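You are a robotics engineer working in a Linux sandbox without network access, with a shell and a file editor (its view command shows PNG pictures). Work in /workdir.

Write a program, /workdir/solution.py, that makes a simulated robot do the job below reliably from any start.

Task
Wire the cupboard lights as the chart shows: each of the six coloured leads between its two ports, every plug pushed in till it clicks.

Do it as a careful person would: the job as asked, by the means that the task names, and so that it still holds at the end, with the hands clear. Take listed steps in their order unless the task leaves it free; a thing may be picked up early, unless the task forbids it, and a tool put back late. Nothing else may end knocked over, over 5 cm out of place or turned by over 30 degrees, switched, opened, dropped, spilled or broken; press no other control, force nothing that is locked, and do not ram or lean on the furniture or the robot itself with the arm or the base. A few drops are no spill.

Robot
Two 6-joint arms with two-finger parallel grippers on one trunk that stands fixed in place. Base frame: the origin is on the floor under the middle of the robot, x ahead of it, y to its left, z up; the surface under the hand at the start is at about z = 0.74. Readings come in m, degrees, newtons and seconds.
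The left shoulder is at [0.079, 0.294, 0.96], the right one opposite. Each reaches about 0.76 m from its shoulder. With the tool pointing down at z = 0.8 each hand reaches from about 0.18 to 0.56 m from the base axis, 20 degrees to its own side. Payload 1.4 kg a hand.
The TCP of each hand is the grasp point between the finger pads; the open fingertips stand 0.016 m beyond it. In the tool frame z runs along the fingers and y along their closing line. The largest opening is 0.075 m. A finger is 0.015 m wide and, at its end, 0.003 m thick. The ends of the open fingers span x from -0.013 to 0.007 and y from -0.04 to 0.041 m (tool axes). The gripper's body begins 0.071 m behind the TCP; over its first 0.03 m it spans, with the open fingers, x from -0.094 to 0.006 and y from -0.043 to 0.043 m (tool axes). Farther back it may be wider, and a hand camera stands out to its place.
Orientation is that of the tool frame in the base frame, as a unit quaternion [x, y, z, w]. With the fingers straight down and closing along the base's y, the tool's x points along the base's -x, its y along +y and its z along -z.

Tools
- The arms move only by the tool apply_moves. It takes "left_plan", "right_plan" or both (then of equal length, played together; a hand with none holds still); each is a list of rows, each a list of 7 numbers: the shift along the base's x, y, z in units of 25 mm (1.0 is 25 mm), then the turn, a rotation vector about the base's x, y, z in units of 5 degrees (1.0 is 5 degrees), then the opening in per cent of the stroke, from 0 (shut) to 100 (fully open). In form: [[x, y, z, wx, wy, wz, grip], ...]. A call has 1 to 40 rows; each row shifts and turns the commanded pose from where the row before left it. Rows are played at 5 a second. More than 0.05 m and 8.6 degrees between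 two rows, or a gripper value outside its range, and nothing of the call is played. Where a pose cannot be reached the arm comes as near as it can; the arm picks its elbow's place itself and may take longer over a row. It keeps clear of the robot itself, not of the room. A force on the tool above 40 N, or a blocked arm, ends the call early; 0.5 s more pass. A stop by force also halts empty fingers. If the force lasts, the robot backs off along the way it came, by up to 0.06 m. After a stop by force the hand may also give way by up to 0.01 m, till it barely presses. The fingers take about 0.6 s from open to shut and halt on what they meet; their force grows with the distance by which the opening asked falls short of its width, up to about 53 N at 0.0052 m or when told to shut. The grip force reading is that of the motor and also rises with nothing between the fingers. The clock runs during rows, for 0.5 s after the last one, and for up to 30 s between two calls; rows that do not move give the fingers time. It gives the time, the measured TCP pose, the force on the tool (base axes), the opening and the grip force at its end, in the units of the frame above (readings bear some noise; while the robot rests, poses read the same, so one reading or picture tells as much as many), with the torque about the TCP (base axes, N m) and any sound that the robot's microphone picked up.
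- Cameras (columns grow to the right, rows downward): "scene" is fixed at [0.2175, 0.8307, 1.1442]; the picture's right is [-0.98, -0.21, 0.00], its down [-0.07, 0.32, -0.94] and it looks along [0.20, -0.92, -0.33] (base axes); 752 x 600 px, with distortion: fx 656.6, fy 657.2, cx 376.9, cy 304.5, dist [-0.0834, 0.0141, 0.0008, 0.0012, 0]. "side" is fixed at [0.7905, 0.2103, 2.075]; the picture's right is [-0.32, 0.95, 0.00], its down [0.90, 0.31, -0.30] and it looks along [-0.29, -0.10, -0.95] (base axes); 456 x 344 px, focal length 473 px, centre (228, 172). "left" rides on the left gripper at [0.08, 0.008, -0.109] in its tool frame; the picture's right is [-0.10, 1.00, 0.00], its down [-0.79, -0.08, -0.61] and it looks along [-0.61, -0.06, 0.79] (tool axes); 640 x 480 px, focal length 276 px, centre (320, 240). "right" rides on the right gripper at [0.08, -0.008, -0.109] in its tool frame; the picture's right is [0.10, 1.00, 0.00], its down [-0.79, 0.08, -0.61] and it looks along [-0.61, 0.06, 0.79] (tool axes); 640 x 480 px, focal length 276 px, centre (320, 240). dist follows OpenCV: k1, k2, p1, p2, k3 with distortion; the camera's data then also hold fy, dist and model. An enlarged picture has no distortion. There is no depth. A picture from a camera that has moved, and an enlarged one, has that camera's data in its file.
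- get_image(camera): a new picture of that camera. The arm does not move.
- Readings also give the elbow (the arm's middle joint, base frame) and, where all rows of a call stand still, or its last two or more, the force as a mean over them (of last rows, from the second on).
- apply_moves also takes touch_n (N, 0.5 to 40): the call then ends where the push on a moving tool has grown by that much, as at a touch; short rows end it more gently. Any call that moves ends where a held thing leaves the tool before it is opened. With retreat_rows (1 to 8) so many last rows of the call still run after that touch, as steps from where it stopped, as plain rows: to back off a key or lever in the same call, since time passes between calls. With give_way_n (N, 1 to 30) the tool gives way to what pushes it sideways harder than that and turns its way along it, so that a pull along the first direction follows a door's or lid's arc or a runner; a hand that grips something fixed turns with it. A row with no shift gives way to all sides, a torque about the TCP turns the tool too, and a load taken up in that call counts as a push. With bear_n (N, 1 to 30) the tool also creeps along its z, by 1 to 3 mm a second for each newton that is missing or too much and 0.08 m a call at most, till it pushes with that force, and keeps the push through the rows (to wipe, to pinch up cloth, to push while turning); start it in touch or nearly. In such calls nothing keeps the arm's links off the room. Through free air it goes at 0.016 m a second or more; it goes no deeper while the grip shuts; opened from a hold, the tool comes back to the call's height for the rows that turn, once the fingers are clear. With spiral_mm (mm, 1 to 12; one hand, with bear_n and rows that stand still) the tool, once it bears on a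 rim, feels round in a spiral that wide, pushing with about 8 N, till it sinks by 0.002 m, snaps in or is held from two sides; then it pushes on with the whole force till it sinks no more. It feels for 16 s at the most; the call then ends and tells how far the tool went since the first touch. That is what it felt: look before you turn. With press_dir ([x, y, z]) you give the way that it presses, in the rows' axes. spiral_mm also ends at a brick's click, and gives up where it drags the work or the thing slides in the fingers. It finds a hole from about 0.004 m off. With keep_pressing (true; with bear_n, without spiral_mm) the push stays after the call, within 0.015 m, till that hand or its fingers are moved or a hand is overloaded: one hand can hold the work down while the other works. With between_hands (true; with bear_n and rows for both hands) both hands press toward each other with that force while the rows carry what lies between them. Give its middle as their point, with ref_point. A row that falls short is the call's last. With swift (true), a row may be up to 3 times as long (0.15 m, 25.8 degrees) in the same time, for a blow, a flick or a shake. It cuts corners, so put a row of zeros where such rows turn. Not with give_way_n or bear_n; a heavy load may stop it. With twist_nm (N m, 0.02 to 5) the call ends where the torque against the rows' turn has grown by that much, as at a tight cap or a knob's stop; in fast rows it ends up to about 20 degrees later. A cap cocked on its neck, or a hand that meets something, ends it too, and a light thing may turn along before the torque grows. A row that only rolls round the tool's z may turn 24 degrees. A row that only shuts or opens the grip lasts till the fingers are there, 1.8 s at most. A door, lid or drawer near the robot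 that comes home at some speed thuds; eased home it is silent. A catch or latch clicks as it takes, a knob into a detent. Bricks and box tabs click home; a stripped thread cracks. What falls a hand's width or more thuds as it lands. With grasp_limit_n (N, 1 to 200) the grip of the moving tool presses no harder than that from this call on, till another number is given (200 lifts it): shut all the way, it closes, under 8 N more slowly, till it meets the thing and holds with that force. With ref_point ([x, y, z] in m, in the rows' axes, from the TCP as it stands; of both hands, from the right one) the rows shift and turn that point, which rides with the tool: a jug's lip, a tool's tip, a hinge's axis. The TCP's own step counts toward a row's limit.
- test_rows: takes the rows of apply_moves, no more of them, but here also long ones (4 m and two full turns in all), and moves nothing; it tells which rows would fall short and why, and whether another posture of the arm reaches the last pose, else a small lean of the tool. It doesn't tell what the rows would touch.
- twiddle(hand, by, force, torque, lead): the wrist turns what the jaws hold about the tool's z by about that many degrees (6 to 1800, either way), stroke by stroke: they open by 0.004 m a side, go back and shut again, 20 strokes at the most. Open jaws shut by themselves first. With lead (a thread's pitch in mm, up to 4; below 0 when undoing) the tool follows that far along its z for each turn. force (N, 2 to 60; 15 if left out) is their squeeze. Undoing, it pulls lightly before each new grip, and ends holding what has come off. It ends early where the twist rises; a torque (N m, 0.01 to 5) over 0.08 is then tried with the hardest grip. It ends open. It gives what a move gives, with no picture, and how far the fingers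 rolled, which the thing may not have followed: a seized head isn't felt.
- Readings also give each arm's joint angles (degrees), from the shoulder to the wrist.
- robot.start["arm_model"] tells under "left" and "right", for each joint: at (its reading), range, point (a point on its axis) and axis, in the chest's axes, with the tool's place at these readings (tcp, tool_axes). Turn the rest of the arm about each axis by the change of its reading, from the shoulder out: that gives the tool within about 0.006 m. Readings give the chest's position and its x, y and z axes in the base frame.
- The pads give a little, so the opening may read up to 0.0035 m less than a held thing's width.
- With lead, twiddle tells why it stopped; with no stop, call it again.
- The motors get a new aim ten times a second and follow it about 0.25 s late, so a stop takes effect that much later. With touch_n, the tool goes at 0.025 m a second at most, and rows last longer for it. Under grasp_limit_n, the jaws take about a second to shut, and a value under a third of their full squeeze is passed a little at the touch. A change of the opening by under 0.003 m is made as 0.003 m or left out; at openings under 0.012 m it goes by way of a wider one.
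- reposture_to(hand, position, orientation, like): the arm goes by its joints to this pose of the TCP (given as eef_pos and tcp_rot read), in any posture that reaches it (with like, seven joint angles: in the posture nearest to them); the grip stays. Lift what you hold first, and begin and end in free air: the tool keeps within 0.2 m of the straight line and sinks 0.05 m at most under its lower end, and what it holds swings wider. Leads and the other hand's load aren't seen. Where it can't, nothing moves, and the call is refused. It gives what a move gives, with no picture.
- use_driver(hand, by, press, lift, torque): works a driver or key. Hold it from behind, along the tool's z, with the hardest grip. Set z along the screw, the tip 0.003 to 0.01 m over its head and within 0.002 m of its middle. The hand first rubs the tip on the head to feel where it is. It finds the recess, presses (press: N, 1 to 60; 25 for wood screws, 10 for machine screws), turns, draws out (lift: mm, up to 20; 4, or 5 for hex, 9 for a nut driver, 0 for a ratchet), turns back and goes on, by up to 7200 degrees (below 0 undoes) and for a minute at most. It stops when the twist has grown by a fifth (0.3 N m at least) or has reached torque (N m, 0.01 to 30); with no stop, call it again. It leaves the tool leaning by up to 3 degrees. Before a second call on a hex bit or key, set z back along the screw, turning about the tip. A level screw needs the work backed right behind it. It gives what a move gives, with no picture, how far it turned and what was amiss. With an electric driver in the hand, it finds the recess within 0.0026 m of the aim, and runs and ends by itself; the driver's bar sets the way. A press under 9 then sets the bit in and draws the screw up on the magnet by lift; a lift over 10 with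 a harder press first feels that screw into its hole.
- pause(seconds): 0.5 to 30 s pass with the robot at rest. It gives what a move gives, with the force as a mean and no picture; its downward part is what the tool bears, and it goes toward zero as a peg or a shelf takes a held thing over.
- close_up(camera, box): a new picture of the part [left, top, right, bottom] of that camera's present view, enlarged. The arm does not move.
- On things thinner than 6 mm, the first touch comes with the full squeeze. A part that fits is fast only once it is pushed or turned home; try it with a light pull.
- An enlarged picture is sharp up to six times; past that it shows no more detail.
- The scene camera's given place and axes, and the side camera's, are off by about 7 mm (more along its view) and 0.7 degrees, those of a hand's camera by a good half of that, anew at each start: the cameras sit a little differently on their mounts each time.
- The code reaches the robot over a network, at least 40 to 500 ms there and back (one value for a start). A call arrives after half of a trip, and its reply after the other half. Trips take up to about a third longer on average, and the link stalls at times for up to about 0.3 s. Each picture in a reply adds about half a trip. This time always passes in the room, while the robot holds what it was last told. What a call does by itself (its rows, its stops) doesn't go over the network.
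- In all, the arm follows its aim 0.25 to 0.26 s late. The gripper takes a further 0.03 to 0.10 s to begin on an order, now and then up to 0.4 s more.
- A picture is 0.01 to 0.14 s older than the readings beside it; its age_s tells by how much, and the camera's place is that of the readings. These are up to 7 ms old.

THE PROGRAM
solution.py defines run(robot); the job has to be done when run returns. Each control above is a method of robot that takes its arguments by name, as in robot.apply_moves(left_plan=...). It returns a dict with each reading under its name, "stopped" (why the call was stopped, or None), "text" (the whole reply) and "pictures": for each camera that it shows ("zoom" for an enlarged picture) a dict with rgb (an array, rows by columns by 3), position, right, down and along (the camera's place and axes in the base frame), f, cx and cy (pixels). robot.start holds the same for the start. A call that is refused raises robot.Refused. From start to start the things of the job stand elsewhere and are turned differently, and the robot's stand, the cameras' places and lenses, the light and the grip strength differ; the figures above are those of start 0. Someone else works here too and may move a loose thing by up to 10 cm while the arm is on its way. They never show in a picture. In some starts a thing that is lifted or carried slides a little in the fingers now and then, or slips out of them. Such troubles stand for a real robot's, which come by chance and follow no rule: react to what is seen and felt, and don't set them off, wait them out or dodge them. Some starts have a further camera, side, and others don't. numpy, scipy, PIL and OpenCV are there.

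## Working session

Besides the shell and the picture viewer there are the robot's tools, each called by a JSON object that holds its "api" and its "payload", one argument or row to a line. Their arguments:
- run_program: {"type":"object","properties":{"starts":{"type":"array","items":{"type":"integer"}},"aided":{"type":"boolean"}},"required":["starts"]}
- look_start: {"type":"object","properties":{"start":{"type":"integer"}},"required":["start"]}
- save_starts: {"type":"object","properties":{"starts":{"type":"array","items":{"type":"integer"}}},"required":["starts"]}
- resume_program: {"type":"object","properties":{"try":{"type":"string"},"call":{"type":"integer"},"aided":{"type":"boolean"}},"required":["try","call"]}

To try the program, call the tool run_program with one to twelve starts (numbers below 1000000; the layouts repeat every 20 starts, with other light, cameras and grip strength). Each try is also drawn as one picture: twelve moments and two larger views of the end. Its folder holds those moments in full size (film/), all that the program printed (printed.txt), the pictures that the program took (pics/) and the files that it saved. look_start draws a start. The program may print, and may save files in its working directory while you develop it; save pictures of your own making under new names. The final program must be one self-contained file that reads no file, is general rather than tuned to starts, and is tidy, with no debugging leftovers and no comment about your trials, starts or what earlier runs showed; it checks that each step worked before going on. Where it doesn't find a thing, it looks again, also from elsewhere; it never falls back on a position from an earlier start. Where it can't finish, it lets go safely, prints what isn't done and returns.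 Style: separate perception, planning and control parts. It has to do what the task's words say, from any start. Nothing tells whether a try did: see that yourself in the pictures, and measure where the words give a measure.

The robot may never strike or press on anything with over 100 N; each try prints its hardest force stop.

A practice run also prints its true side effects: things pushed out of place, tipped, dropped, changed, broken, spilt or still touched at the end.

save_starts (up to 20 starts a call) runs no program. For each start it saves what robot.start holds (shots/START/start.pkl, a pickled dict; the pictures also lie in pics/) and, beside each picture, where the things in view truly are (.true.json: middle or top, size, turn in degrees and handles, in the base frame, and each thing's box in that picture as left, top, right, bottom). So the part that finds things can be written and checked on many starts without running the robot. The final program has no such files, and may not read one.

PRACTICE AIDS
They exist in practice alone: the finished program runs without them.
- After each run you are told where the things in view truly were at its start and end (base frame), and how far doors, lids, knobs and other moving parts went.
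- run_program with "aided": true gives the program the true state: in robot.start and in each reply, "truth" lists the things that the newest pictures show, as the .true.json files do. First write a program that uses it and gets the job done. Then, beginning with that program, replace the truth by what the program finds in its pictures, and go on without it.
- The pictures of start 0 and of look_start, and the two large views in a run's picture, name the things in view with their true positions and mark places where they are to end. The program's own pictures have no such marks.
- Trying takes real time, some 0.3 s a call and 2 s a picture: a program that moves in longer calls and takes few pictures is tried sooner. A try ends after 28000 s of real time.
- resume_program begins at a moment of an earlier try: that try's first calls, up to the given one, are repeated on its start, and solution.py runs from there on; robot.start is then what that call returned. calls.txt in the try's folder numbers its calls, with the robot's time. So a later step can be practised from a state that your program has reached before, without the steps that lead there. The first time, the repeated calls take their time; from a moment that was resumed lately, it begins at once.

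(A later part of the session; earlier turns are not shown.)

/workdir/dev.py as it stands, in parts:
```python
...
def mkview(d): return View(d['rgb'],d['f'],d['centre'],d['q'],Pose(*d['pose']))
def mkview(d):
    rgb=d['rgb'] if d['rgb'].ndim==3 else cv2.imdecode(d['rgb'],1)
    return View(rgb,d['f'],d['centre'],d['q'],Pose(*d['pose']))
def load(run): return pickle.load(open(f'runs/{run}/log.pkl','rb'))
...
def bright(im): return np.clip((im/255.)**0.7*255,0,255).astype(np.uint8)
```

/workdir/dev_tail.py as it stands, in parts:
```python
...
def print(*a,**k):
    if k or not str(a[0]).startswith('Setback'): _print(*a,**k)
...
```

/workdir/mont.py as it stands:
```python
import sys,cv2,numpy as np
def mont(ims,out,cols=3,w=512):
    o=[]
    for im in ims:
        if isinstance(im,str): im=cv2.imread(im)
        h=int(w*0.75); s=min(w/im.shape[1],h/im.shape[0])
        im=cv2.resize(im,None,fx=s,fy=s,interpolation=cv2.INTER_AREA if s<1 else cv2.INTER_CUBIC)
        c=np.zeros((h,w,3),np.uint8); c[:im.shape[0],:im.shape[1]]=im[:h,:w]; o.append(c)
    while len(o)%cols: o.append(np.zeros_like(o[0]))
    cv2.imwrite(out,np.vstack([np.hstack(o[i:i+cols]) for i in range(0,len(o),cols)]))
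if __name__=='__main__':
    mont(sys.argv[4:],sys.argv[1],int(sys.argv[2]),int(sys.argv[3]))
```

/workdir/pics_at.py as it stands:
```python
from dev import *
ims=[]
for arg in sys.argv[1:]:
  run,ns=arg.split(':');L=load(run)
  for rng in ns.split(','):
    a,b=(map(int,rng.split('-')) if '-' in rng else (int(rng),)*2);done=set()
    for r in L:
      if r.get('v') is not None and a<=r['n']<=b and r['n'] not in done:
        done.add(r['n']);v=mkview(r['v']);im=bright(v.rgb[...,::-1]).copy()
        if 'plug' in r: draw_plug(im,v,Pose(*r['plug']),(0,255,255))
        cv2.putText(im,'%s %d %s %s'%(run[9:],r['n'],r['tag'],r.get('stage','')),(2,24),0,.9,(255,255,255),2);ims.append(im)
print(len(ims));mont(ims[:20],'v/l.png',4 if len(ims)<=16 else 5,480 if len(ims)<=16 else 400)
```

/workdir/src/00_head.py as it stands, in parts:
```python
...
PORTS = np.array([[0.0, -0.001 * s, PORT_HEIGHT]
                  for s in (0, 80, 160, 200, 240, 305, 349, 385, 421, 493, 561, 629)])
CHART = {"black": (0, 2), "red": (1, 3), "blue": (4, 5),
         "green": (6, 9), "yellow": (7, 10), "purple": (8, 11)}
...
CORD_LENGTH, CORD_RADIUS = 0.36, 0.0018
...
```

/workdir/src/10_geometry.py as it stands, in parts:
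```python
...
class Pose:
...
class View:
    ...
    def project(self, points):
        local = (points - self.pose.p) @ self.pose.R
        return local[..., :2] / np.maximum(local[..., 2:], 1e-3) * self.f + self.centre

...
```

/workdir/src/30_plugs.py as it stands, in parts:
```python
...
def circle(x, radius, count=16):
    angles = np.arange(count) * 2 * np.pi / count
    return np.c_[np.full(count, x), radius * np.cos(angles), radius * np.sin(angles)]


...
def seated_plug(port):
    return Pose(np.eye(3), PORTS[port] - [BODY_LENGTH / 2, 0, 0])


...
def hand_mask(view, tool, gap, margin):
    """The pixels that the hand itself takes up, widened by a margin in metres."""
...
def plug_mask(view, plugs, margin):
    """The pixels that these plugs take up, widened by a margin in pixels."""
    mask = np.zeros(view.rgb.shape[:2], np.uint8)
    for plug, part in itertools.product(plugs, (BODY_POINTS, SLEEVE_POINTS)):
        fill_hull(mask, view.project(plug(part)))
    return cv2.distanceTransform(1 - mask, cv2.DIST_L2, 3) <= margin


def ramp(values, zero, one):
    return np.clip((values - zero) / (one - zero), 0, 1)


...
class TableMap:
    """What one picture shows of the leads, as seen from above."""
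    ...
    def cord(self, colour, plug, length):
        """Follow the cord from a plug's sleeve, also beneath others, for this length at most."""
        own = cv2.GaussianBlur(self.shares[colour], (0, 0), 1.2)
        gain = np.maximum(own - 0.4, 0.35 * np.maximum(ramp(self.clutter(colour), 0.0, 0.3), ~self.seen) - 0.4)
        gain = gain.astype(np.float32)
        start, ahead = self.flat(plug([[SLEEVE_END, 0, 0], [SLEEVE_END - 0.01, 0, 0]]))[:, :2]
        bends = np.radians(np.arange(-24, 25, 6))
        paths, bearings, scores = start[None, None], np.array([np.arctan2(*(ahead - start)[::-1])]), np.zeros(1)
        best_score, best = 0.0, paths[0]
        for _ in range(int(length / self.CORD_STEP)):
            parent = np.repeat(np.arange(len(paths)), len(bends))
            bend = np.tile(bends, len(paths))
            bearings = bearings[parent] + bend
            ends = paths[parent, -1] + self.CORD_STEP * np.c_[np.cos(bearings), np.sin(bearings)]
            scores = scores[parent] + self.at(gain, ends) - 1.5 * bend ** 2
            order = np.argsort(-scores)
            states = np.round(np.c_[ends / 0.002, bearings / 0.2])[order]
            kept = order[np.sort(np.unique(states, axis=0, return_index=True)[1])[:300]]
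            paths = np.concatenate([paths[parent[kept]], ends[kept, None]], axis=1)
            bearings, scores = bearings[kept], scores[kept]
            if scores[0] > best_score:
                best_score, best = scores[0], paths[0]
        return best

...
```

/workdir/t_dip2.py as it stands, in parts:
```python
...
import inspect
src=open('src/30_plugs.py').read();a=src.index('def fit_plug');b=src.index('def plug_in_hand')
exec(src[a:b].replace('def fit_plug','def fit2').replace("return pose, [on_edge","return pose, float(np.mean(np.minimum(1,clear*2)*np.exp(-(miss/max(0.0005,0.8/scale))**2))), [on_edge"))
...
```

{"api": "run_program", "payload": {
  "starts": [119,100,105,109,111,117]
}}

```text
start 119: the program ran to its end; ended at 1071 s after 511 calls; force stops 0; side effects: none; picture: runs/021_start119/film.png
truly, at the start (base frame, m): red lead middle [0.328, 0.277, 0.743]; red plug middle [0.43, 0.327, 0.746], turned -79.0 degrees; red plug middle [0.441, 0.268, 0.746], turned -79.0 degrees; black lead middle [0.382, 0.147, 0.743]; black plug middle [0.496, 0.169, 0.746], turned -94.0 degrees; black plug middle [0.492, 0.109, 0.746], turned -94.0 degrees; blue lead middle [0.369, 0.004, 0.744]; blue plug middle [0.486, 0.034, 0.746], turned -87.0 degrees; blue plug middle [0.471, -0.024, 0.746], turned -86.0 degrees; yellow lead middle [0.36, -0.064, 0.744]; yellow plug middle [0.476, -0.072, 0.747], turned -109.0 degrees; yellow plug middle [0.454, -0.121, 0.746], turned -100.0 degrees; green lead middle [0.26, -0.233, 0.742]; green plug middle [0.353, -0.167, 0.746], turned -70.0 degrees; green plug middle [0.373, -0.224, 0.746], turned -70.0 degrees; purple lead middle [0.35, -0.335, 0.743]
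truly, at the end (base frame, m): red lead middle [0.419, 0.148, 0.758]; red plug middle [0.526, 0.205, 0.776], turned -91.0 degrees; red plug middle [0.526, 0.085, 0.776], turned -91.0 degrees; black lead middle [0.422, 0.197, 0.76]; black plug middle [0.527, 0.285, 0.776], turned -90.0 degrees; black plug middle [0.527, 0.125, 0.776], turned -90.0 degrees; blue lead middle [0.418, 0.012, 0.758]; blue plug middle [0.526, 0.045, 0.776], turned -90.0 degrees; blue plug middle [0.526, -0.02, 0.775], turned -90.0 degrees; yellow lead middle [0.446, -0.17, 0.767]; yellow plug middle [0.525, -0.1, 0.776], turned -91.0 degrees; yellow plug middle [0.524, -0.275, 0.776], turned -92.0 degrees; green lead middle [0.423, -0.147, 0.758]; green plug middle [0.526, -0.064, 0.776], turned -89.0 degrees; green plug middle [0.525, -0.208, 0.776], turned -90.0 degrees; purple lead middle [0.428, -0.239, 0.763]
All twelve plugs have clicked into their ports.

start 100: the program ran to its end; ended at 1018 s after 494 calls; force stops 0; side effects: none; picture: runs/021_start100/film.png
truly, at the start (base frame, m): red lead middle [0.323, 0.278, 0.743]; red plug middle [0.424, 0.331, 0.746], turned -77.0 degrees; red plug middle [0.437, 0.273, 0.746], turned -77.0 degrees; black lead middle [0.36, 0.193, 0.744]; black plug middle [0.471, 0.224, 0.746], turned -88.0 degrees; black plug middle [0.473, 0.164, 0.747], turned -93.0 degrees; blue lead middle [0.35, 0.129, 0.744]; blue plug middle [0.46, 0.086, 0.746], turned -121.0 degrees; blue plug middle [0.42, 0.047, 0.746], turned -123.0 degrees; yellow lead middle [0.328, -0.052, 0.743]; yellow plug middle [0.437, -0.021, 0.746], turned -89.0 degrees; yellow plug middle [0.438, -0.081, 0.746], turned -89.0 degrees; green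 lead middle [0.263, -0.192, 0.744]; green plug middle [0.349, -0.117, 0.746], turned -64.0 degrees; green plug middle [0.375, -0.172, 0.747], turned -66.0 degrees; purple lead middle [0.298, -0.241, 0.743]
truly, at the end (base frame, m): red lead middle [0.421, 0.207, 0.759]; red plug middle [0.526, 0.255, 0.776], turned -90.0 degrees; red plug middle [0.525, 0.135, 0.776], turned -91.0 degrees; black lead middle [0.427, 0.238, 0.76]; black plug middle [0.528, 0.335, 0.776], turned -89.0 degrees; black plug middle [0.528, 0.175, 0.776], turned -90.0 degrees; blue lead middle [0.418, 0.062, 0.758]; blue plug middle [0.526, 0.095, 0.776], turned -90.0 degrees; blue plug middle [0.526, 0.03, 0.776], turned -90.0 degrees; yellow lead middle [0.426, -0.125, 0.759]; yellow plug middle [0.526, -0.05, 0.776], turned -90.0 degrees; yellow plug middle [0.526, -0.226, 0.776], turned -91.0 degrees; green lead middle [0.422, -0.098, 0.76]; green plug middle [0.524, -0.015, 0.776], turned -88.0 degrees; green plug middle [0.525, -0.158, 0.777], turned -90.0 degrees; purple lead middle [0.428, -0.189, 0.761]
All twelve plugs have clicked into their ports.

start 105: the program ran to its end; ended at 1030 s after 439 calls; force stops 0; side effects: none; picture: runs/021_start105/film.png
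truly, at the start (base frame, m): red lead middle [0.332, 0.122, 0.743]; red plug middle [0.429, 0.182, 0.746], turned -74.0 degrees; red plug middle [0.446, 0.124, 0.746], turned -74.0 degrees; black lead middle [0.292, 0.007, 0.745]; black plug middle [0.37, 0.086, 0.746], turned -57.0 degrees; black plug middle [0.403, 0.049, 0.747], turned -63.0 degrees; blue lead middle [0.288, -0.015, 0.744]; blue plug middle [0.401, -0.036, 0.746], turned -115.0 degrees; blue plug middle [0.372, -0.089, 0.746], turned -114.0 degrees; yellow lead middle [0.325, -0.227, 0.743]; yellow plug middle [0.401, -0.142, 0.746], turned -57.0 degrees; yellow plug middle [0.433, -0.192, 0.746], turned -57.0 degrees; green lead middle [0.256, -0.33, 0.743]; green plug middle [0.365, -0.296, 0.746], turned -88.0 degrees; green plug middle [0.367, -0.356, 0.746], turned -88.0 degrees; purple lead middle [0.306, -0.503, 0.743]
truly, at the end (base frame, m): red lead middle [0.371, 0.056, 0.759]; red plug middle [0.475, 0.106, 0.776], turned -92.0 degrees; red plug middle [0.476, -0.015, 0.776], turned -91.0 degrees; black lead middle [0.38, 0.079, 0.759]; black plug middle [0.478, 0.185, 0.776], turned -90.0 degrees; black plug middle [0.477, 0.025, 0.776], turned -89.0 degrees; blue lead middle [0.38, -0.047, 0.761]; blue plug middle [0.476, -0.055, 0.776], turned -90.0 degrees; blue plug middle [0.476, -0.12, 0.776], turned -90.0 degrees; yellow lead middle [0.376, -0.274, 0.758]; yellow plug middle [0.475, -0.199, 0.776], turned -92.0 degrees; yellow plug middle [0.476, -0.376, 0.776], turned -91.0 degrees; green lead middle [0.372, -0.248, 0.758]; green plug middle [0.475, -0.165, 0.776], turned -88.0 degrees; green plug middle [0.475, -0.308, 0.776], turned -90.0 degrees; purple lead middle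 [0.379, -0.34, 0.761]
All twelve plugs have clicked into their ports.

start 109: the program ran to its end; ended at 892 s after 431 calls; force stops 0; side effects: none; picture: runs/021_start109/film.png
truly, at the start (base frame, m): red lead middle [0.283, 0.174, 0.743]; red plug middle [0.387, 0.22, 0.746], turned -82.0 degrees; red plug middle [0.396, 0.161, 0.746], turned -82.0 degrees; black lead middle [0.362, 0.083, 0.743]; black plug middle [0.474, 0.115, 0.746], turned -89.0 degrees; black plug middle [0.474, 0.055, 0.746], turned -89.0 degrees; blue lead middle [0.356, -0.018, 0.743]; blue plug middle [0.47, -0.01, 0.746], turned -101.0 degrees; blue plug middle [0.458, -0.069, 0.746], turned -101.0 degrees; yellow lead middle [0.326, -0.121, 0.743]; yellow plug middle [0.439, -0.137, 0.746], turned -113.0 degrees; yellow plug middle [0.415, -0.192, 0.746], turned -113.0 degrees; green lead middle [0.292, -0.299, 0.744]; green plug middle [0.395, -0.249, 0.746], turned -80.0 degrees; green plug middle [0.405, -0.31, 0.747], turned -79.0 degrees; purple lead middle [0.382, -0.34, 0.743]
truly, at the end (base frame, m): red lead middle [0.42, 0.104, 0.76]; red plug middle [0.525, 0.155, 0.776], turned -90.0 degrees; red plug middle [0.526, 0.035, 0.776], turned -91.0 degrees; black lead middle [0.427, 0.136, 0.76]; black plug middle [0.528, 0.235, 0.776], turned -89.0 degrees; black plug middle [0.528, 0.075, 0.776], turned -90.0 degrees; blue lead middle [0.417, -0.038, 0.76]; blue plug middle [0.525, -0.005, 0.777], turned -90.0 degrees; blue plug middle [0.526, -0.07, 0.776], turned -90.0 degrees; yellow lead middle [0.423, -0.237, 0.761]; yellow plug middle [0.525, -0.15, 0.776], turned -91.0 degrees; yellow plug middle [0.525, -0.326, 0.776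], turned -91.0 degrees; green lead middle [0.421, -0.187, 0.759]; green plug middle [0.526, -0.114, 0.776], turned -90.0 degrees; green plug middle [0.526, -0.258, 0.776], turned -90.0 degrees; purple lead middle [0.429, -0.29, 0.758]
All twelve plugs have clicked into their ports.

start 111: the program ran to its end; ended at 955 s after 464 calls; force stops 0; side effects: none; picture: runs/021_start111/film.png
truly, at the start (base frame, m): red lead middle [0.329, 0.395, 0.743]; red plug middle [0.44, 0.37, 0.746], turned -118.0 degrees; red plug middle [0.412, 0.317, 0.746], turned -118.0 degrees; black lead middle [0.299, 0.154, 0.743]; black plug middle [0.388, 0.229, 0.746], turned -64.0 degrees; black plug middle [0.413, 0.175, 0.746], turned -67.0 degrees; blue lead middle [0.297, 0.097, 0.745]; blue plug middle [0.416, 0.102, 0.746], turned -98.0 degrees; blue plug middle [0.395, 0.053, 0.746], turned -97.0 degrees; yellow lead middle [0.333, -0.095, 0.743]; yellow plug middle [0.42, -0.022, 0.746], turned -65.0 degrees; yellow plug middle [0.445, -0.076, 0.746], turned -65.0 degrees; green lead middle [0.295, -0.234, 0.743]; green plug middle [0.38, -0.158, 0.746], turned -67.0 degrees; green plug middle [0.406, -0.212, 0.746], turned -63.0 degrees; purple lead middle [0.264, -0.279, 0.745]
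truly, at the end (base frame, m): red lead middle [0.369, 0.198, 0.759]; red plug middle [0.476, 0.255, 0.776], turned -90.0 degrees; red plug middle [0.476, 0.135, 0.776], turned -91.0 degrees; black lead middle [0.373, 0.252, 0.76]; black plug middle [0.478, 0.335, 0.776], turned -90.0 degrees; black plug middle [0.478, 0.175, 0.776], turned -90.0 degrees; blue lead middle [0.368, 0.06, 0.759]; blue plug middle [0.476, 0.095, 0.776], turned -90.0 degrees; blue plug middle [0.476, 0.03, 0.776], turned -90.0 degrees; yellow lead middle [0.382, -0.118, 0.759]; yellow plug middle [0.476, -0.05, 0.776], turned -90.0 degrees; yellow plug middle [0.475, -0.226, 0.775], turned -91.0 degrees; green lead middle [0.372, -0.088, 0.758]; green plug middle [0.476, -0.014, 0.776], turned -89.0 degrees; green plug middle [0.475, -0.158, 0.775], turned -90.0 degrees; purple lead middle [0.378, -0.19, 0.762]
All twelve plugs have clicked into their ports.

start 117: the program ran to its end; ended at 862 s after 404 calls; force stops 0; side effects: none; picture: runs/021_start117/film.png
truly, at the start (base frame, m): red lead middle [0.31, 0.187, 0.743]; red plug middle [0.417, 0.226, 0.746], turned -86.0 degrees; red plug middle [0.422, 0.166, 0.746], turned -86.0 degrees; black lead middle [0.34, 0.059, 0.743]; black plug middle [0.438, 0.121, 0.746], turned -73.0 degrees; black plug middle [0.456, 0.064, 0.746], turned -73.0 degrees; blue lead middle [0.345, -0.042, 0.743]; blue plug middle [0.452, -0.002, 0.746], turned -85.0 degrees; blue plug middle [0.457, -0.062, 0.746], turned -85.0 degrees; yellow lead middle [0.334, -0.167, 0.743]; yellow plug middle [0.433, -0.11, 0.746], turned -76.0 degrees; yellow plug middle [0.448, -0.169, 0.746], turned -76.0 degrees; green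 lead middle [0.363, -0.302, 0.743]; green plug middle [0.453, -0.247, 0.746], turned -62.0 degrees; green plug middle [0.481, -0.3, 0.746], turned -62.0 degrees; purple lead middle [0.248, -0.358, 0.742]
truly, at the end (base frame, m): red lead middle [0.42, 0.107, 0.76]; red plug middle [0.525, 0.155, 0.776], turned -90.0 degrees; red plug middle [0.526, 0.035, 0.776], turned -91.0 degrees; black lead middle [0.426, 0.138, 0.759]; black plug middle [0.528, 0.235, 0.776], turned -89.0 degrees; black plug middle [0.528, 0.075, 0.776], turned -90.0 degrees; blue lead middle [0.417, -0.039, 0.759]; blue plug middle [0.524, -0.005, 0.776], turned -90.0 degrees; blue plug middle [0.526, -0.07, 0.776], turned -90.0 degrees; yellow lead middle [0.428, -0.22, 0.761]; yellow plug middle [0.526, -0.15, 0.776], turned -91.0 degrees; yellow plug middle [0.526, -0.326, 0.776], turned -91.0 degrees; green lead middle [0.423, -0.188, 0.758]; green plug middle [0.526, -0.114, 0.776], turned -89.0 degrees; green plug middle [0.526, -0.258, 0.776], turned -90.0 degrees; purple lead middle [0.429, -0.29, 0.762]
All twelve plugs have clicked into their ports.
```

```bash
cd /workdir && python summ.py 021_ | grep -E "==|!!|DRAG|<|\*|ANEW|CHECK|pull|END" | cut -c1-200; for r in runs/021_*; do grep PICK $r/log.txt | awk '{printf "%s ",substr($4,1,3)}'; echo; done
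```

```text
== 021_start100
[164] left blue -128,-275,-62 cost 0.29 z1.8 ->5 |f1.1,0.9 p-1.3 s1.0 m[6.1 2. 0.1] 5.6 6.3 7.2 9.3 11.2 OK28 <dip 8>
[197] DRAG left blue -16,-195,-39 cost 5.18 at [-73.7 -160.8 2.4] yaw -20 open 14.6 to [-168. -235.7 2.4] yaw 6 z0.9 gap0.0027 *STOP 
   !! [208] SETBACK blue stopped in row 7 (left hand): the force on the tool changed by as much as was asked; the commanded pose now lie
 <regain 5.6 True> <dip 12>
[218] DRAG left blue -18,-173,-30 cost 2.30 at [-128.7 -163.4 2.3] yaw 33 open 14.6 to [-204.3 -272.6 2.3] yaw 60 z1.2 gap0.0027 <gap 0.0027>
[232] left blue -130,-124,71 along -6 open 26 cost 0.80 <dip 4> z0.2 ->4 |f0.4,0.6 p-1.5 s1.0 m[4.9 1.9 0.6] 5.3 7.5 10. OK20
[284] left red -89,20,48 cost 0.28 z-0.3 ->1 |f0.2,-0.4 p1.7 s1.0 m[4.8 0.3 0.3] 6.3 7.2 7.7 8.9 11.7 OK28 <dip 27>
[316] DRAG right green -163,-469,13 cost 1.81 at [-166.1 -470.6 7.9] yaw 13 open 23.7 to [-120. -453.8 7.9] yaw -0 z0.7 <gap 0.012>
[331] right green -117,-456,6 cost 0.36 z0.7 ->6 |f0.3,0.5 p-0. s0.8 m[5.3 -1.9 0.6] 6.6 6.6 7.4 9.6 OK24 <dip 4>
[380] DRAG right green -87,-529,-39 cost 2.36 at [-188.5 -439.3 2.2] yaw -39 open 14.6 to [-228.6 -509.8 2.2] yaw -20 z2.4 gap0.0008 
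   !! [389] SETBACK green the fingers have missed the green lead
[394] DRAG right green -82,-534,-39 cost 2.18 at [-84.2 -532.3 7.9] yaw -38 open 23.7 to [-120. -548.7 7.9] yaw -0 z-0.2 <gap 0.012>
[494] END cpu 49 time 1017.7
== 021_start105
[218] right black -64,-144,50 cost 0.39 z1.8 ->2 |f1.8,1.6 p-1.6 s1.0 m[6.3 -0.9 0.7] 8.9 9.5 13.1 OK20 <lost from top> 
   !! [277] SETBACK black no black plug is to be seen
[282] DRAG left black -115,-86,41 cost 2.01 at [-122.2 -92.6 7.9] yaw 40 open 23.7 to [-113. -10.9 7.9] yaw 0 z-0.1 <gap 0.0121>
[439] END cpu 41 time 1029.4
== 021_start109
[303] DRAG right green -119,-447,31 cost 2.10 at [-186. -498.9 2.6] yaw 48 open 14.6 to [-187.4 -500.4 2.6] yaw 19 z1.7 gap0.0005 
   !! [311] SETBACK green the fingers have missed the green lead
[316] DRAG right green -120,-447,27 cost 1.78 at [-149.6 -464.4 2.4] yaw 31 open 14.6 to [-121.4 -414.1 2.4] yaw 23 z1.5 gap0.0023 <gap 0.0023>
[332] DRAG right green -81,-402,30 cost 1.82 at [-80.8 -400.6 1.5] yaw 30 open 23.7 to [-75. -326.5 1.5] yaw 0 z1.9 <gap 0.0122>
[431] END cpu 40 time 891.5
== 021_start111
[279] right green -108,-491,23 cost 0.41 z2.3 ->6 |f0.9,1.6 p1. s1.0 m[6.2 -1.8 0.6] 7.4 8.9 11.9 OK20 <dip 3>
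[330] DRAG left green -53,-545,-34 cost 3.08 BYCORD at [-161.8 -475.5 2.4] yaw -62 open 14.6 to [-195.5 -421.3 2.4] yaw -66 z3. gap0.0029 <gap 0.0026>
[347] DRAG right green -46,-564,-38 cost 5.16 at [-48.7 -562.4 2.9] yaw -38 open 23.7 to [-105. -549.2 2.9] yaw -0 z23.4 gap0.0234 
   !! [356] SETBACK green the fingers have met something on the way down
 <dip 4>
[361] DRAG right green -46,-567,-38 cost 5.39 at [-63.2 -551.1 2.9] yaw -39 open 19.0 to [-124. -566.7 2.9] yaw -0 z0.3 <gap 0.0118>
[464] END cpu 43 time 954.8
== 021_start117
[300] DRAG right green -48,-538,-15 cost 2.32 at [-48.2 -536.8 7.9] yaw -15 open 23.7 to [-75. -493.3 7.9] yaw -0 z1. <gap 0.0116>
[404] END cpu 36 time 861.6
== 021_start119
[86] DRAG right yellow -22,-374,23 cost 1.57 at [-30.2 -380.2 7.9] yaw 24 open 23.7 to [-83. -389.2 7.9] yaw 0 z0.3 <gap 0.012>
[204] DRAG left black -26,-183,-16 cost 2.11 at [-68.3 -170.5 2.4] yaw -16 open 14.6 to [-148.3 -107.6 2.4] yaw 0 z0.6 gap0.0016 <gap 0.0016>
[274] right blue -32,-428,-24 along -6 open 21 cost 0.94 <dip 18> z1.1 ->5 |f2.,1.9 p-1.1 s1.0 m[2.5 -1.3 0.7] 3.1 3.5 5. 7.7 OK24
[305] DRAG right green -163,-471,6 cost 1.70 at [-156.2 -469.1 7.9] yaw 6 open 23.7 to [-97. -441.3 7.9] yaw -0 z-0.8 <gap 0.012>
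   !! [397] SETBACK green the green plug does not go into SPOT A
[397] ANEW green 9
[399] CHECK [9] ({9}, set())
[402] right green -60,-533,-36 along -6 open 21 cost 0.75 z0.9 ->9 <regain 29.3 True> 
   !! [419] SETBACK green something holds the green lead back
[419] ANEW green 9
[421] CHECK [9] ({9}, set())
[511] END cpu 45 time 1071.0
bla bla yel yel blu blu red red gre gre pur pur 
yel yel blu blu red red bla bla gre gre pur pur 
bla bla blu blu red red pur pur gre gre yel yel 
yel yel blu blu red red bla bla gre gre pur pur 
bla bla yel yel blu blu red red gre gre pur pur 
yel yel red red bla bla blu blu gre gre gre gre gre gre pur pur 
```

```bash
cd /workdir && python summ.py 021_start119 | cut -c1-300 | tail -12; python pics_at.py 021_start119:338-425
```

```text
[345] right green -67,-534,-31 cost 3.83 z0.1 ->9 |f1.2,0.6 p-2. s1.0 m[1.1 -4.3 -0.5] 0.2 -1.5 |f0.7,0.3 p-0.1 s1.0 m[1.3 -3.3 0.9] -1.4 -0.3 |f0.9,0.3 p0.2 s1.0 m[1.7 -2.2 0.1] 0.8 0.8 
   !! [397] SETBACK green the green plug does not go into SPOT A
[397] ANEW green 9
[399] CHECK [9] ({9}, set())
[402] right green -60,-533,-36 along -6 open 21 cost 0.75 z0.9 ->9 <regain 29.3 True> 
   !! [419] SETBACK green something holds the green lead back
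[419] ANEW green 9
[421] CHECK [9] ({9}, set())
[424] right green -56,-531,-35 cost 3.85 z-0.3 ->9 |f0.6,0.4 p-0.4 s1.0 m[2.5 1.2 1.3] 5.4 9.1 OK16
[450] right purple -78,-600,-4 cost 0.16 z-0.7 ->8 |f0.2,-0.4 p0.5 s1.0 m[4. -1. 0.7] 5.4 5.7 6.5 8.2 10.2 OK28
[478] right purple -82,-641,-56 cost 0.05 z1.2 ->11 |f0.5,-0. p-0.4 s1.0 m[4.4 0.3 1.1] 6.1 7.2 10.5 OK20
[511] END cpu 45 time 1071.0
16
```

View /workdir/v/l.png

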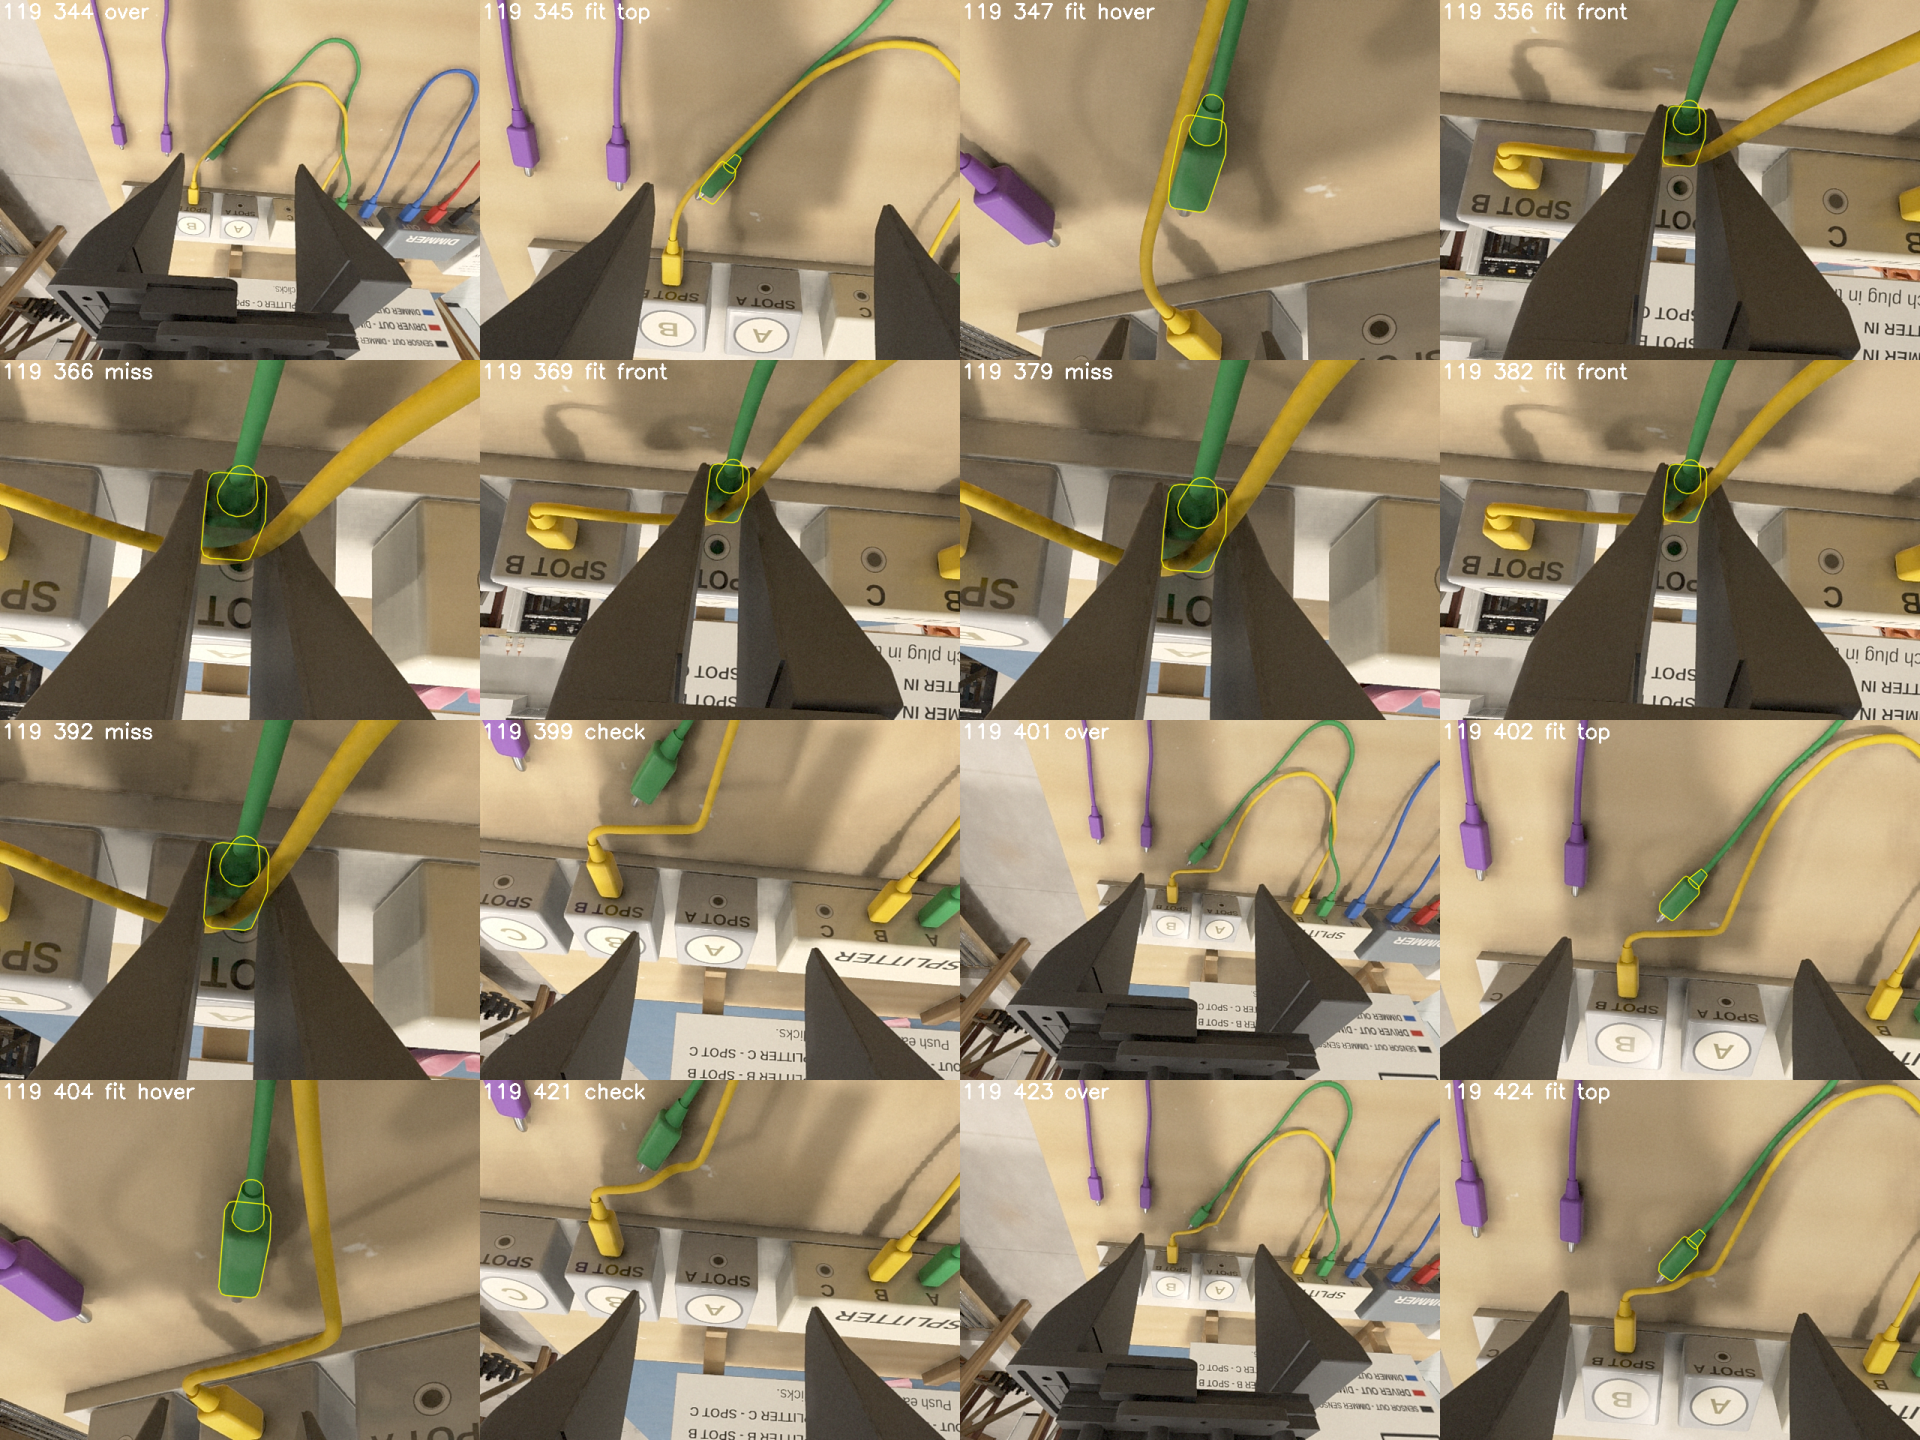

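```bash
cd /workdir && grep -E "over|SETB|lost" runs/021_start105/log.txt | sed -n '12,34p' | cut -c1-150; python pics_at.py 021_start105:240-284 021_start111:300-347
```

```text
[189] over left x -200 y -4 black:-63,-144,50;-122,-105,50 red:-59,-7,40 green:-124,-483,0;-121,-541,0 purple:-93,-619,20;-69,-675,20
[215] over left x -232 y -125 black:-123,-106,50;-64,-143,50 green:-124,-483,0;-121,-541,0 purple:-93,-619,20;-69,-675,20
[244] over left x -232 y -105 black:-118,-81,-160 green:-124,-483,0;-121,-541,0 purple:-93,-619,20;-69,-675,20
[245] NOTE lost from top
[247] over left x -300 y 15 green:-124,-483,0;-121,-541,0 purple:-93,-619,20;-69,-675,20
[250] over right x -300 y -225 green:-123,-484,0;-121,-541,0 purple:-93,-619,20;-69,-675,20
[253] over left x -180 y -45 green:-123,-484,0;-121,-541,0 purple:-93,-619,20;-69,-675,20
[255] over left x -180 y -165 green:-123,-484,0;-121,-541,0 purple:-93,-619,20;-69,-675,20
[257] over left x -270 y -64 green:-123,-484,0;-121,-541,0 purple:-93,-619,20;-69,-675,20
[260] over right x -270 y -314 black:-131,-102,-140 green:-125,-482,0;-122,-542,0 purple:-93,-619,20;-69,-675,20
[263] over left x -241 y -102 green:-125,-482,0;-122,-542,0 purple:-93,-619,20;-69,-675,20
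[266] over right x -270 y -564 green:-125,-480,0;-123,-540,0 purple:-93,-618,20;-81,-678,20
[269] over left x -270 y -105 green:-125,-480,0;-123,-540,0 purple:-93,-618,20;-81,-678,20
[271] over left x -260 y -160 green:-125,-480,0;-123,-540,0 purple:-93,-618,20;-81,-678,20
[274] over right x -260 y -200 green:-125,-480,0;-123,-540,0 purple:-93,-618,20;-81,-678,20
[277] over left x -260 y -120 black:-118,-81,-160 green:-125,-480,0;-123,-540,0 purple:-93,-618,20;-81,-678,20
[277] SETBACK black no black plug is to be seen
[279] over left x -228 y -81 black:-108,-78,30 green:-125,-480,0;-123,-540,0 purple:-93,-618,20;-81,-678,20
[295] over left x -215 y -11 black:-94,-23,50 green:-125,-480,0;-123,-540,0 purple:-93,-618,20;-81,-678,20
[323] over right x -235 y -510 green:-124,-480,0;-122,-541,0 purple:-70,-674,20;-92,-619,20
[349] over right x -232 y -540 green:-101,-555,-50 purple:-94,-621,20;-71,-676,20
[375] over right x -204 y -648 purple:-70,-676,20;-93,-620,20
[404] over right x -200 y -676 purple:-75,-642,-50
32
```

View /workdir/v/l.png

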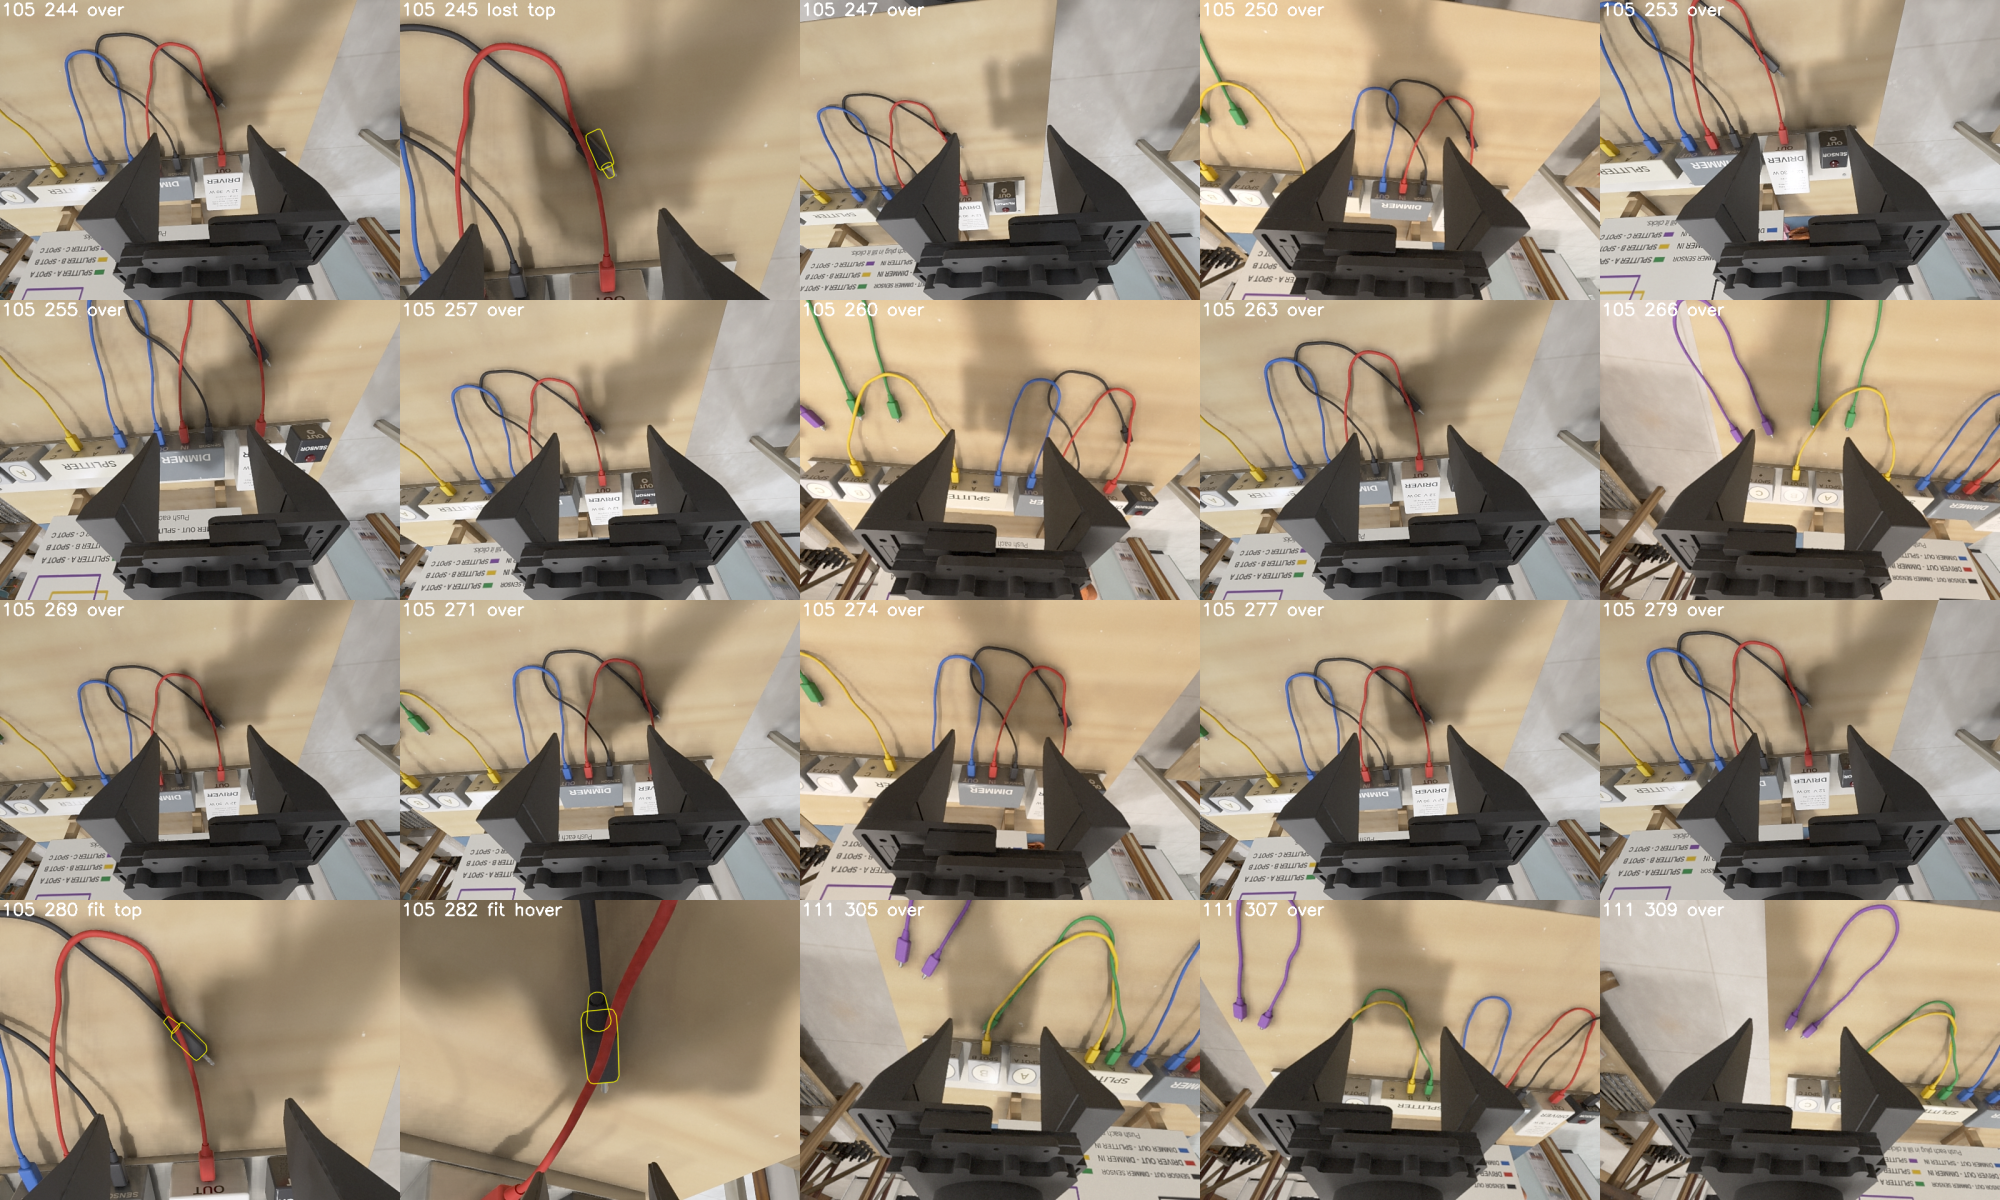

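```bash
cd /workdir && cat > t_follow.py <<'E'
from dev import *
def tmap(r,seated):
    v=mkview(r['v']);tool=Pose(*r['tool'])
    hidden=hand_mask(v,tool,r['gap'],0.003)|plug_mask(v,[seated_plug(p) for p in seated],0.003*v.f/0.3)
    return TableMap(v,hidden,r['table'])
if __name__=='__main__':
  ims=[]
  L=load('021_start105')
  for r in L:
    if r['tag']=='over' and r['n'] in (271,274,277):
        t=tmap(r,r['seated']);cord=t.cord('black',seated_plug(2),CORD_LENGTH);print(len(cord))
        im=bright(t.view.rgb[...,::-1]).copy()
        for p in t.view.project(np.c_[cord,np.full(len(cord),.005)]): cv2.circle(im,tuple(map(int,p)),1,(0,255,255),-1)
        ims.append(cv2.resize(im[20:320,120:520],(640,480)))
        s=cv2.GaussianBlur(t.shares['black'],(0,0),1.2)[170:470,550:950]
        ims.append(cv2.resize(cv2.cvtColor(np.uint8(255*s),cv2.COLOR_GRAY2BGR),(640,480)))
  mont(ims[::2]+ims[1::2],'v/l.png',3,560)
E
python t_follow.py
```

```text
3
5
1
```

View /workdir/v/l.png

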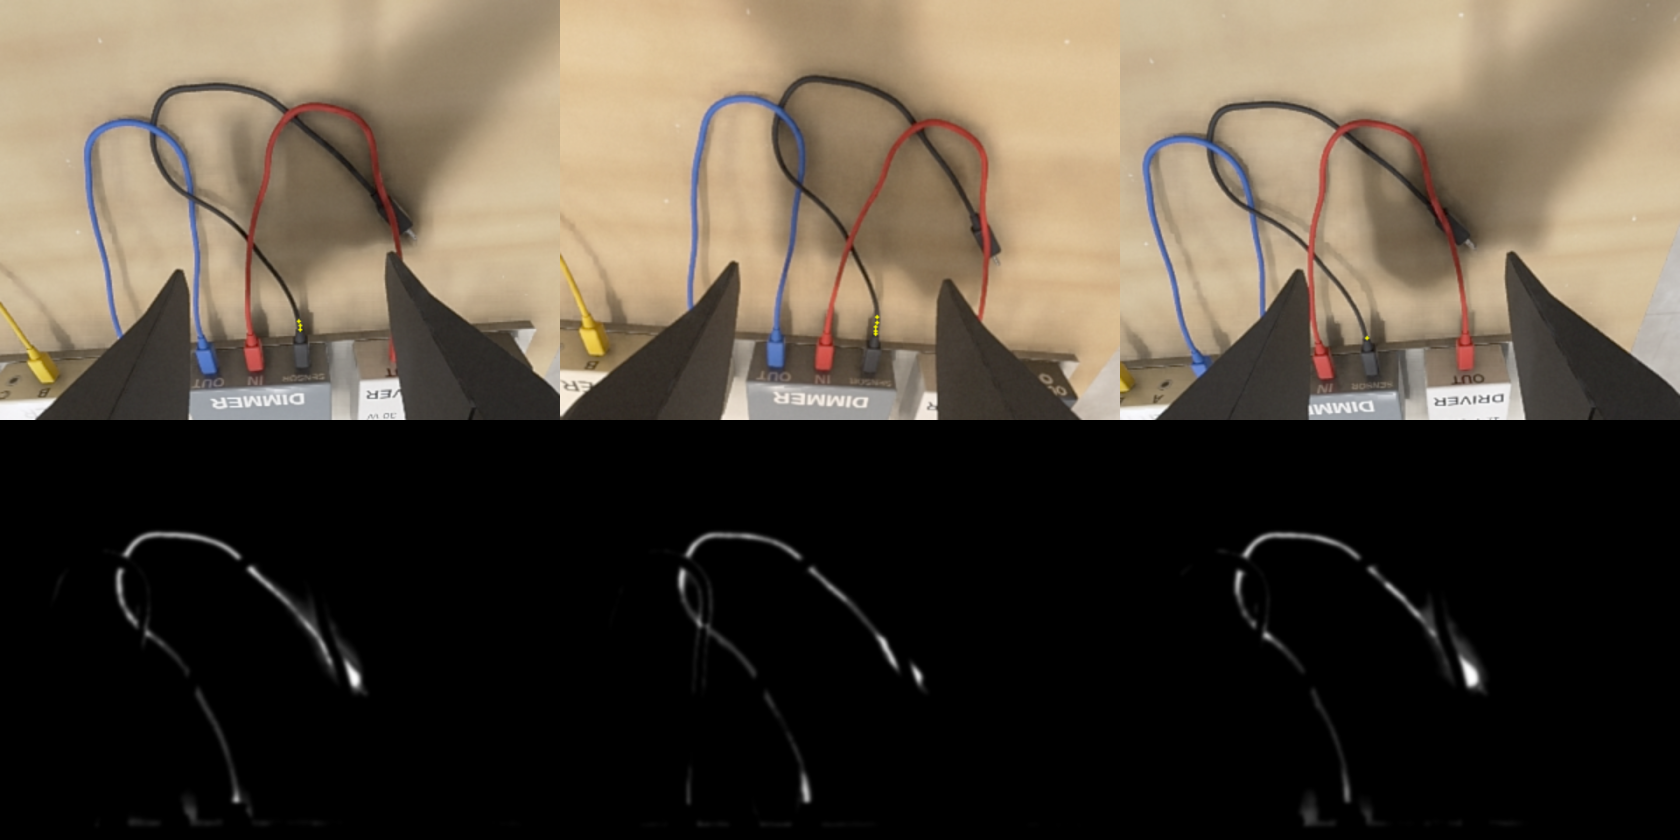

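```bash
cd /workdir && python - <<'E'
def sub(f,a,b):
    s=open(f).read();assert s.count(a)==1,(f,a,s.count(a));open(f,'w').write(s.replace(a,b)) 
sub('src/30_plugs.py','''        own = cv2.GaussianBlur(self.shares[colour], (0, 0), 1.2)
''','''        own = cv2.GaussianBlur(self.shares[colour], (0, 0), 1.2)
        own = np.maximum(own, ramp(cv2.morphologyEx(own, cv2.MORPH_TOPHAT, np.ones((9, 9))), 0.0, RIDGE))
''')
E
cat > t_follow2.py <<'E'
import dev,collections
from dev import *
from t_follow import tmap
from multiprocessing import Pool
def f(run):
    out=[]
    for r in load(run):
        if r['tag']!='over': continue
        for c,ports in CHART.items():
            s=[p for p in ports if p in r['seated']]
            if len(s)==1 and len(r['lying'][c])==1 and r['colour']==c:
                v=r['v'];y=v['pose'][1][1]
                if abs(y-PORTS[s[0],1])>0.2: continue
                t=tmap(r,r['seated']);row=[]
                for R in (10,0.5,0.35,0.25):
                    dev.RIDGE=R;cord=t.cord(c,seated_plug(s[0]),CORD_LENGTH)
                    row.append((len(cord),np.linalg.norm(cord[-1]-r['lying'][c][0][1][:2])))
                out.append((c,run,r['n'],row))
    return out
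if __name__=='__main__':
    runs=[p.split('/')[1] for p in sorted(glob.glob('runs/01[89]_*')+glob.glob('runs/02*'))]
    res=sum(Pool(8).map(f,runs),[]);pickle.dump(res,open('v/fol.pkl','wb'))
    for c in CHART:
        a=np.array([r[3] for r in res if r[0]==c]);print(c,len(a),'short',(a[...,0]<=24).sum(0),'near',(a[...,1]<0.035).sum(0),'wrong',((a[...,0]>24)&(a[...,1]>0.035)).sum(0))
E
nproc; time python t_follow2.py
```

```text
2
black 53 short [14  2  1  0] near [0 0 1 0] wrong [39 51 51 53]
red 34 short [0 0 0 0] near [0 0 0 0] wrong [34 34 34 34]
blue 59 short [0 0 0 0] near [2 2 2 3] wrong [57 57 57 56]
green 42 short [0 0 0 0] near [0 0 0 1] wrong [42 42 42 41]
yellow 65 short [0 0 0 0] near [6 4 5 5] wrong [59 61 60 60]
purple 11 short [0 0 0 0] near [0 0 2 1] wrong [11 11  9 10]
real	1m39.933s
user	3m9.735s
sys	0m4.412s
```

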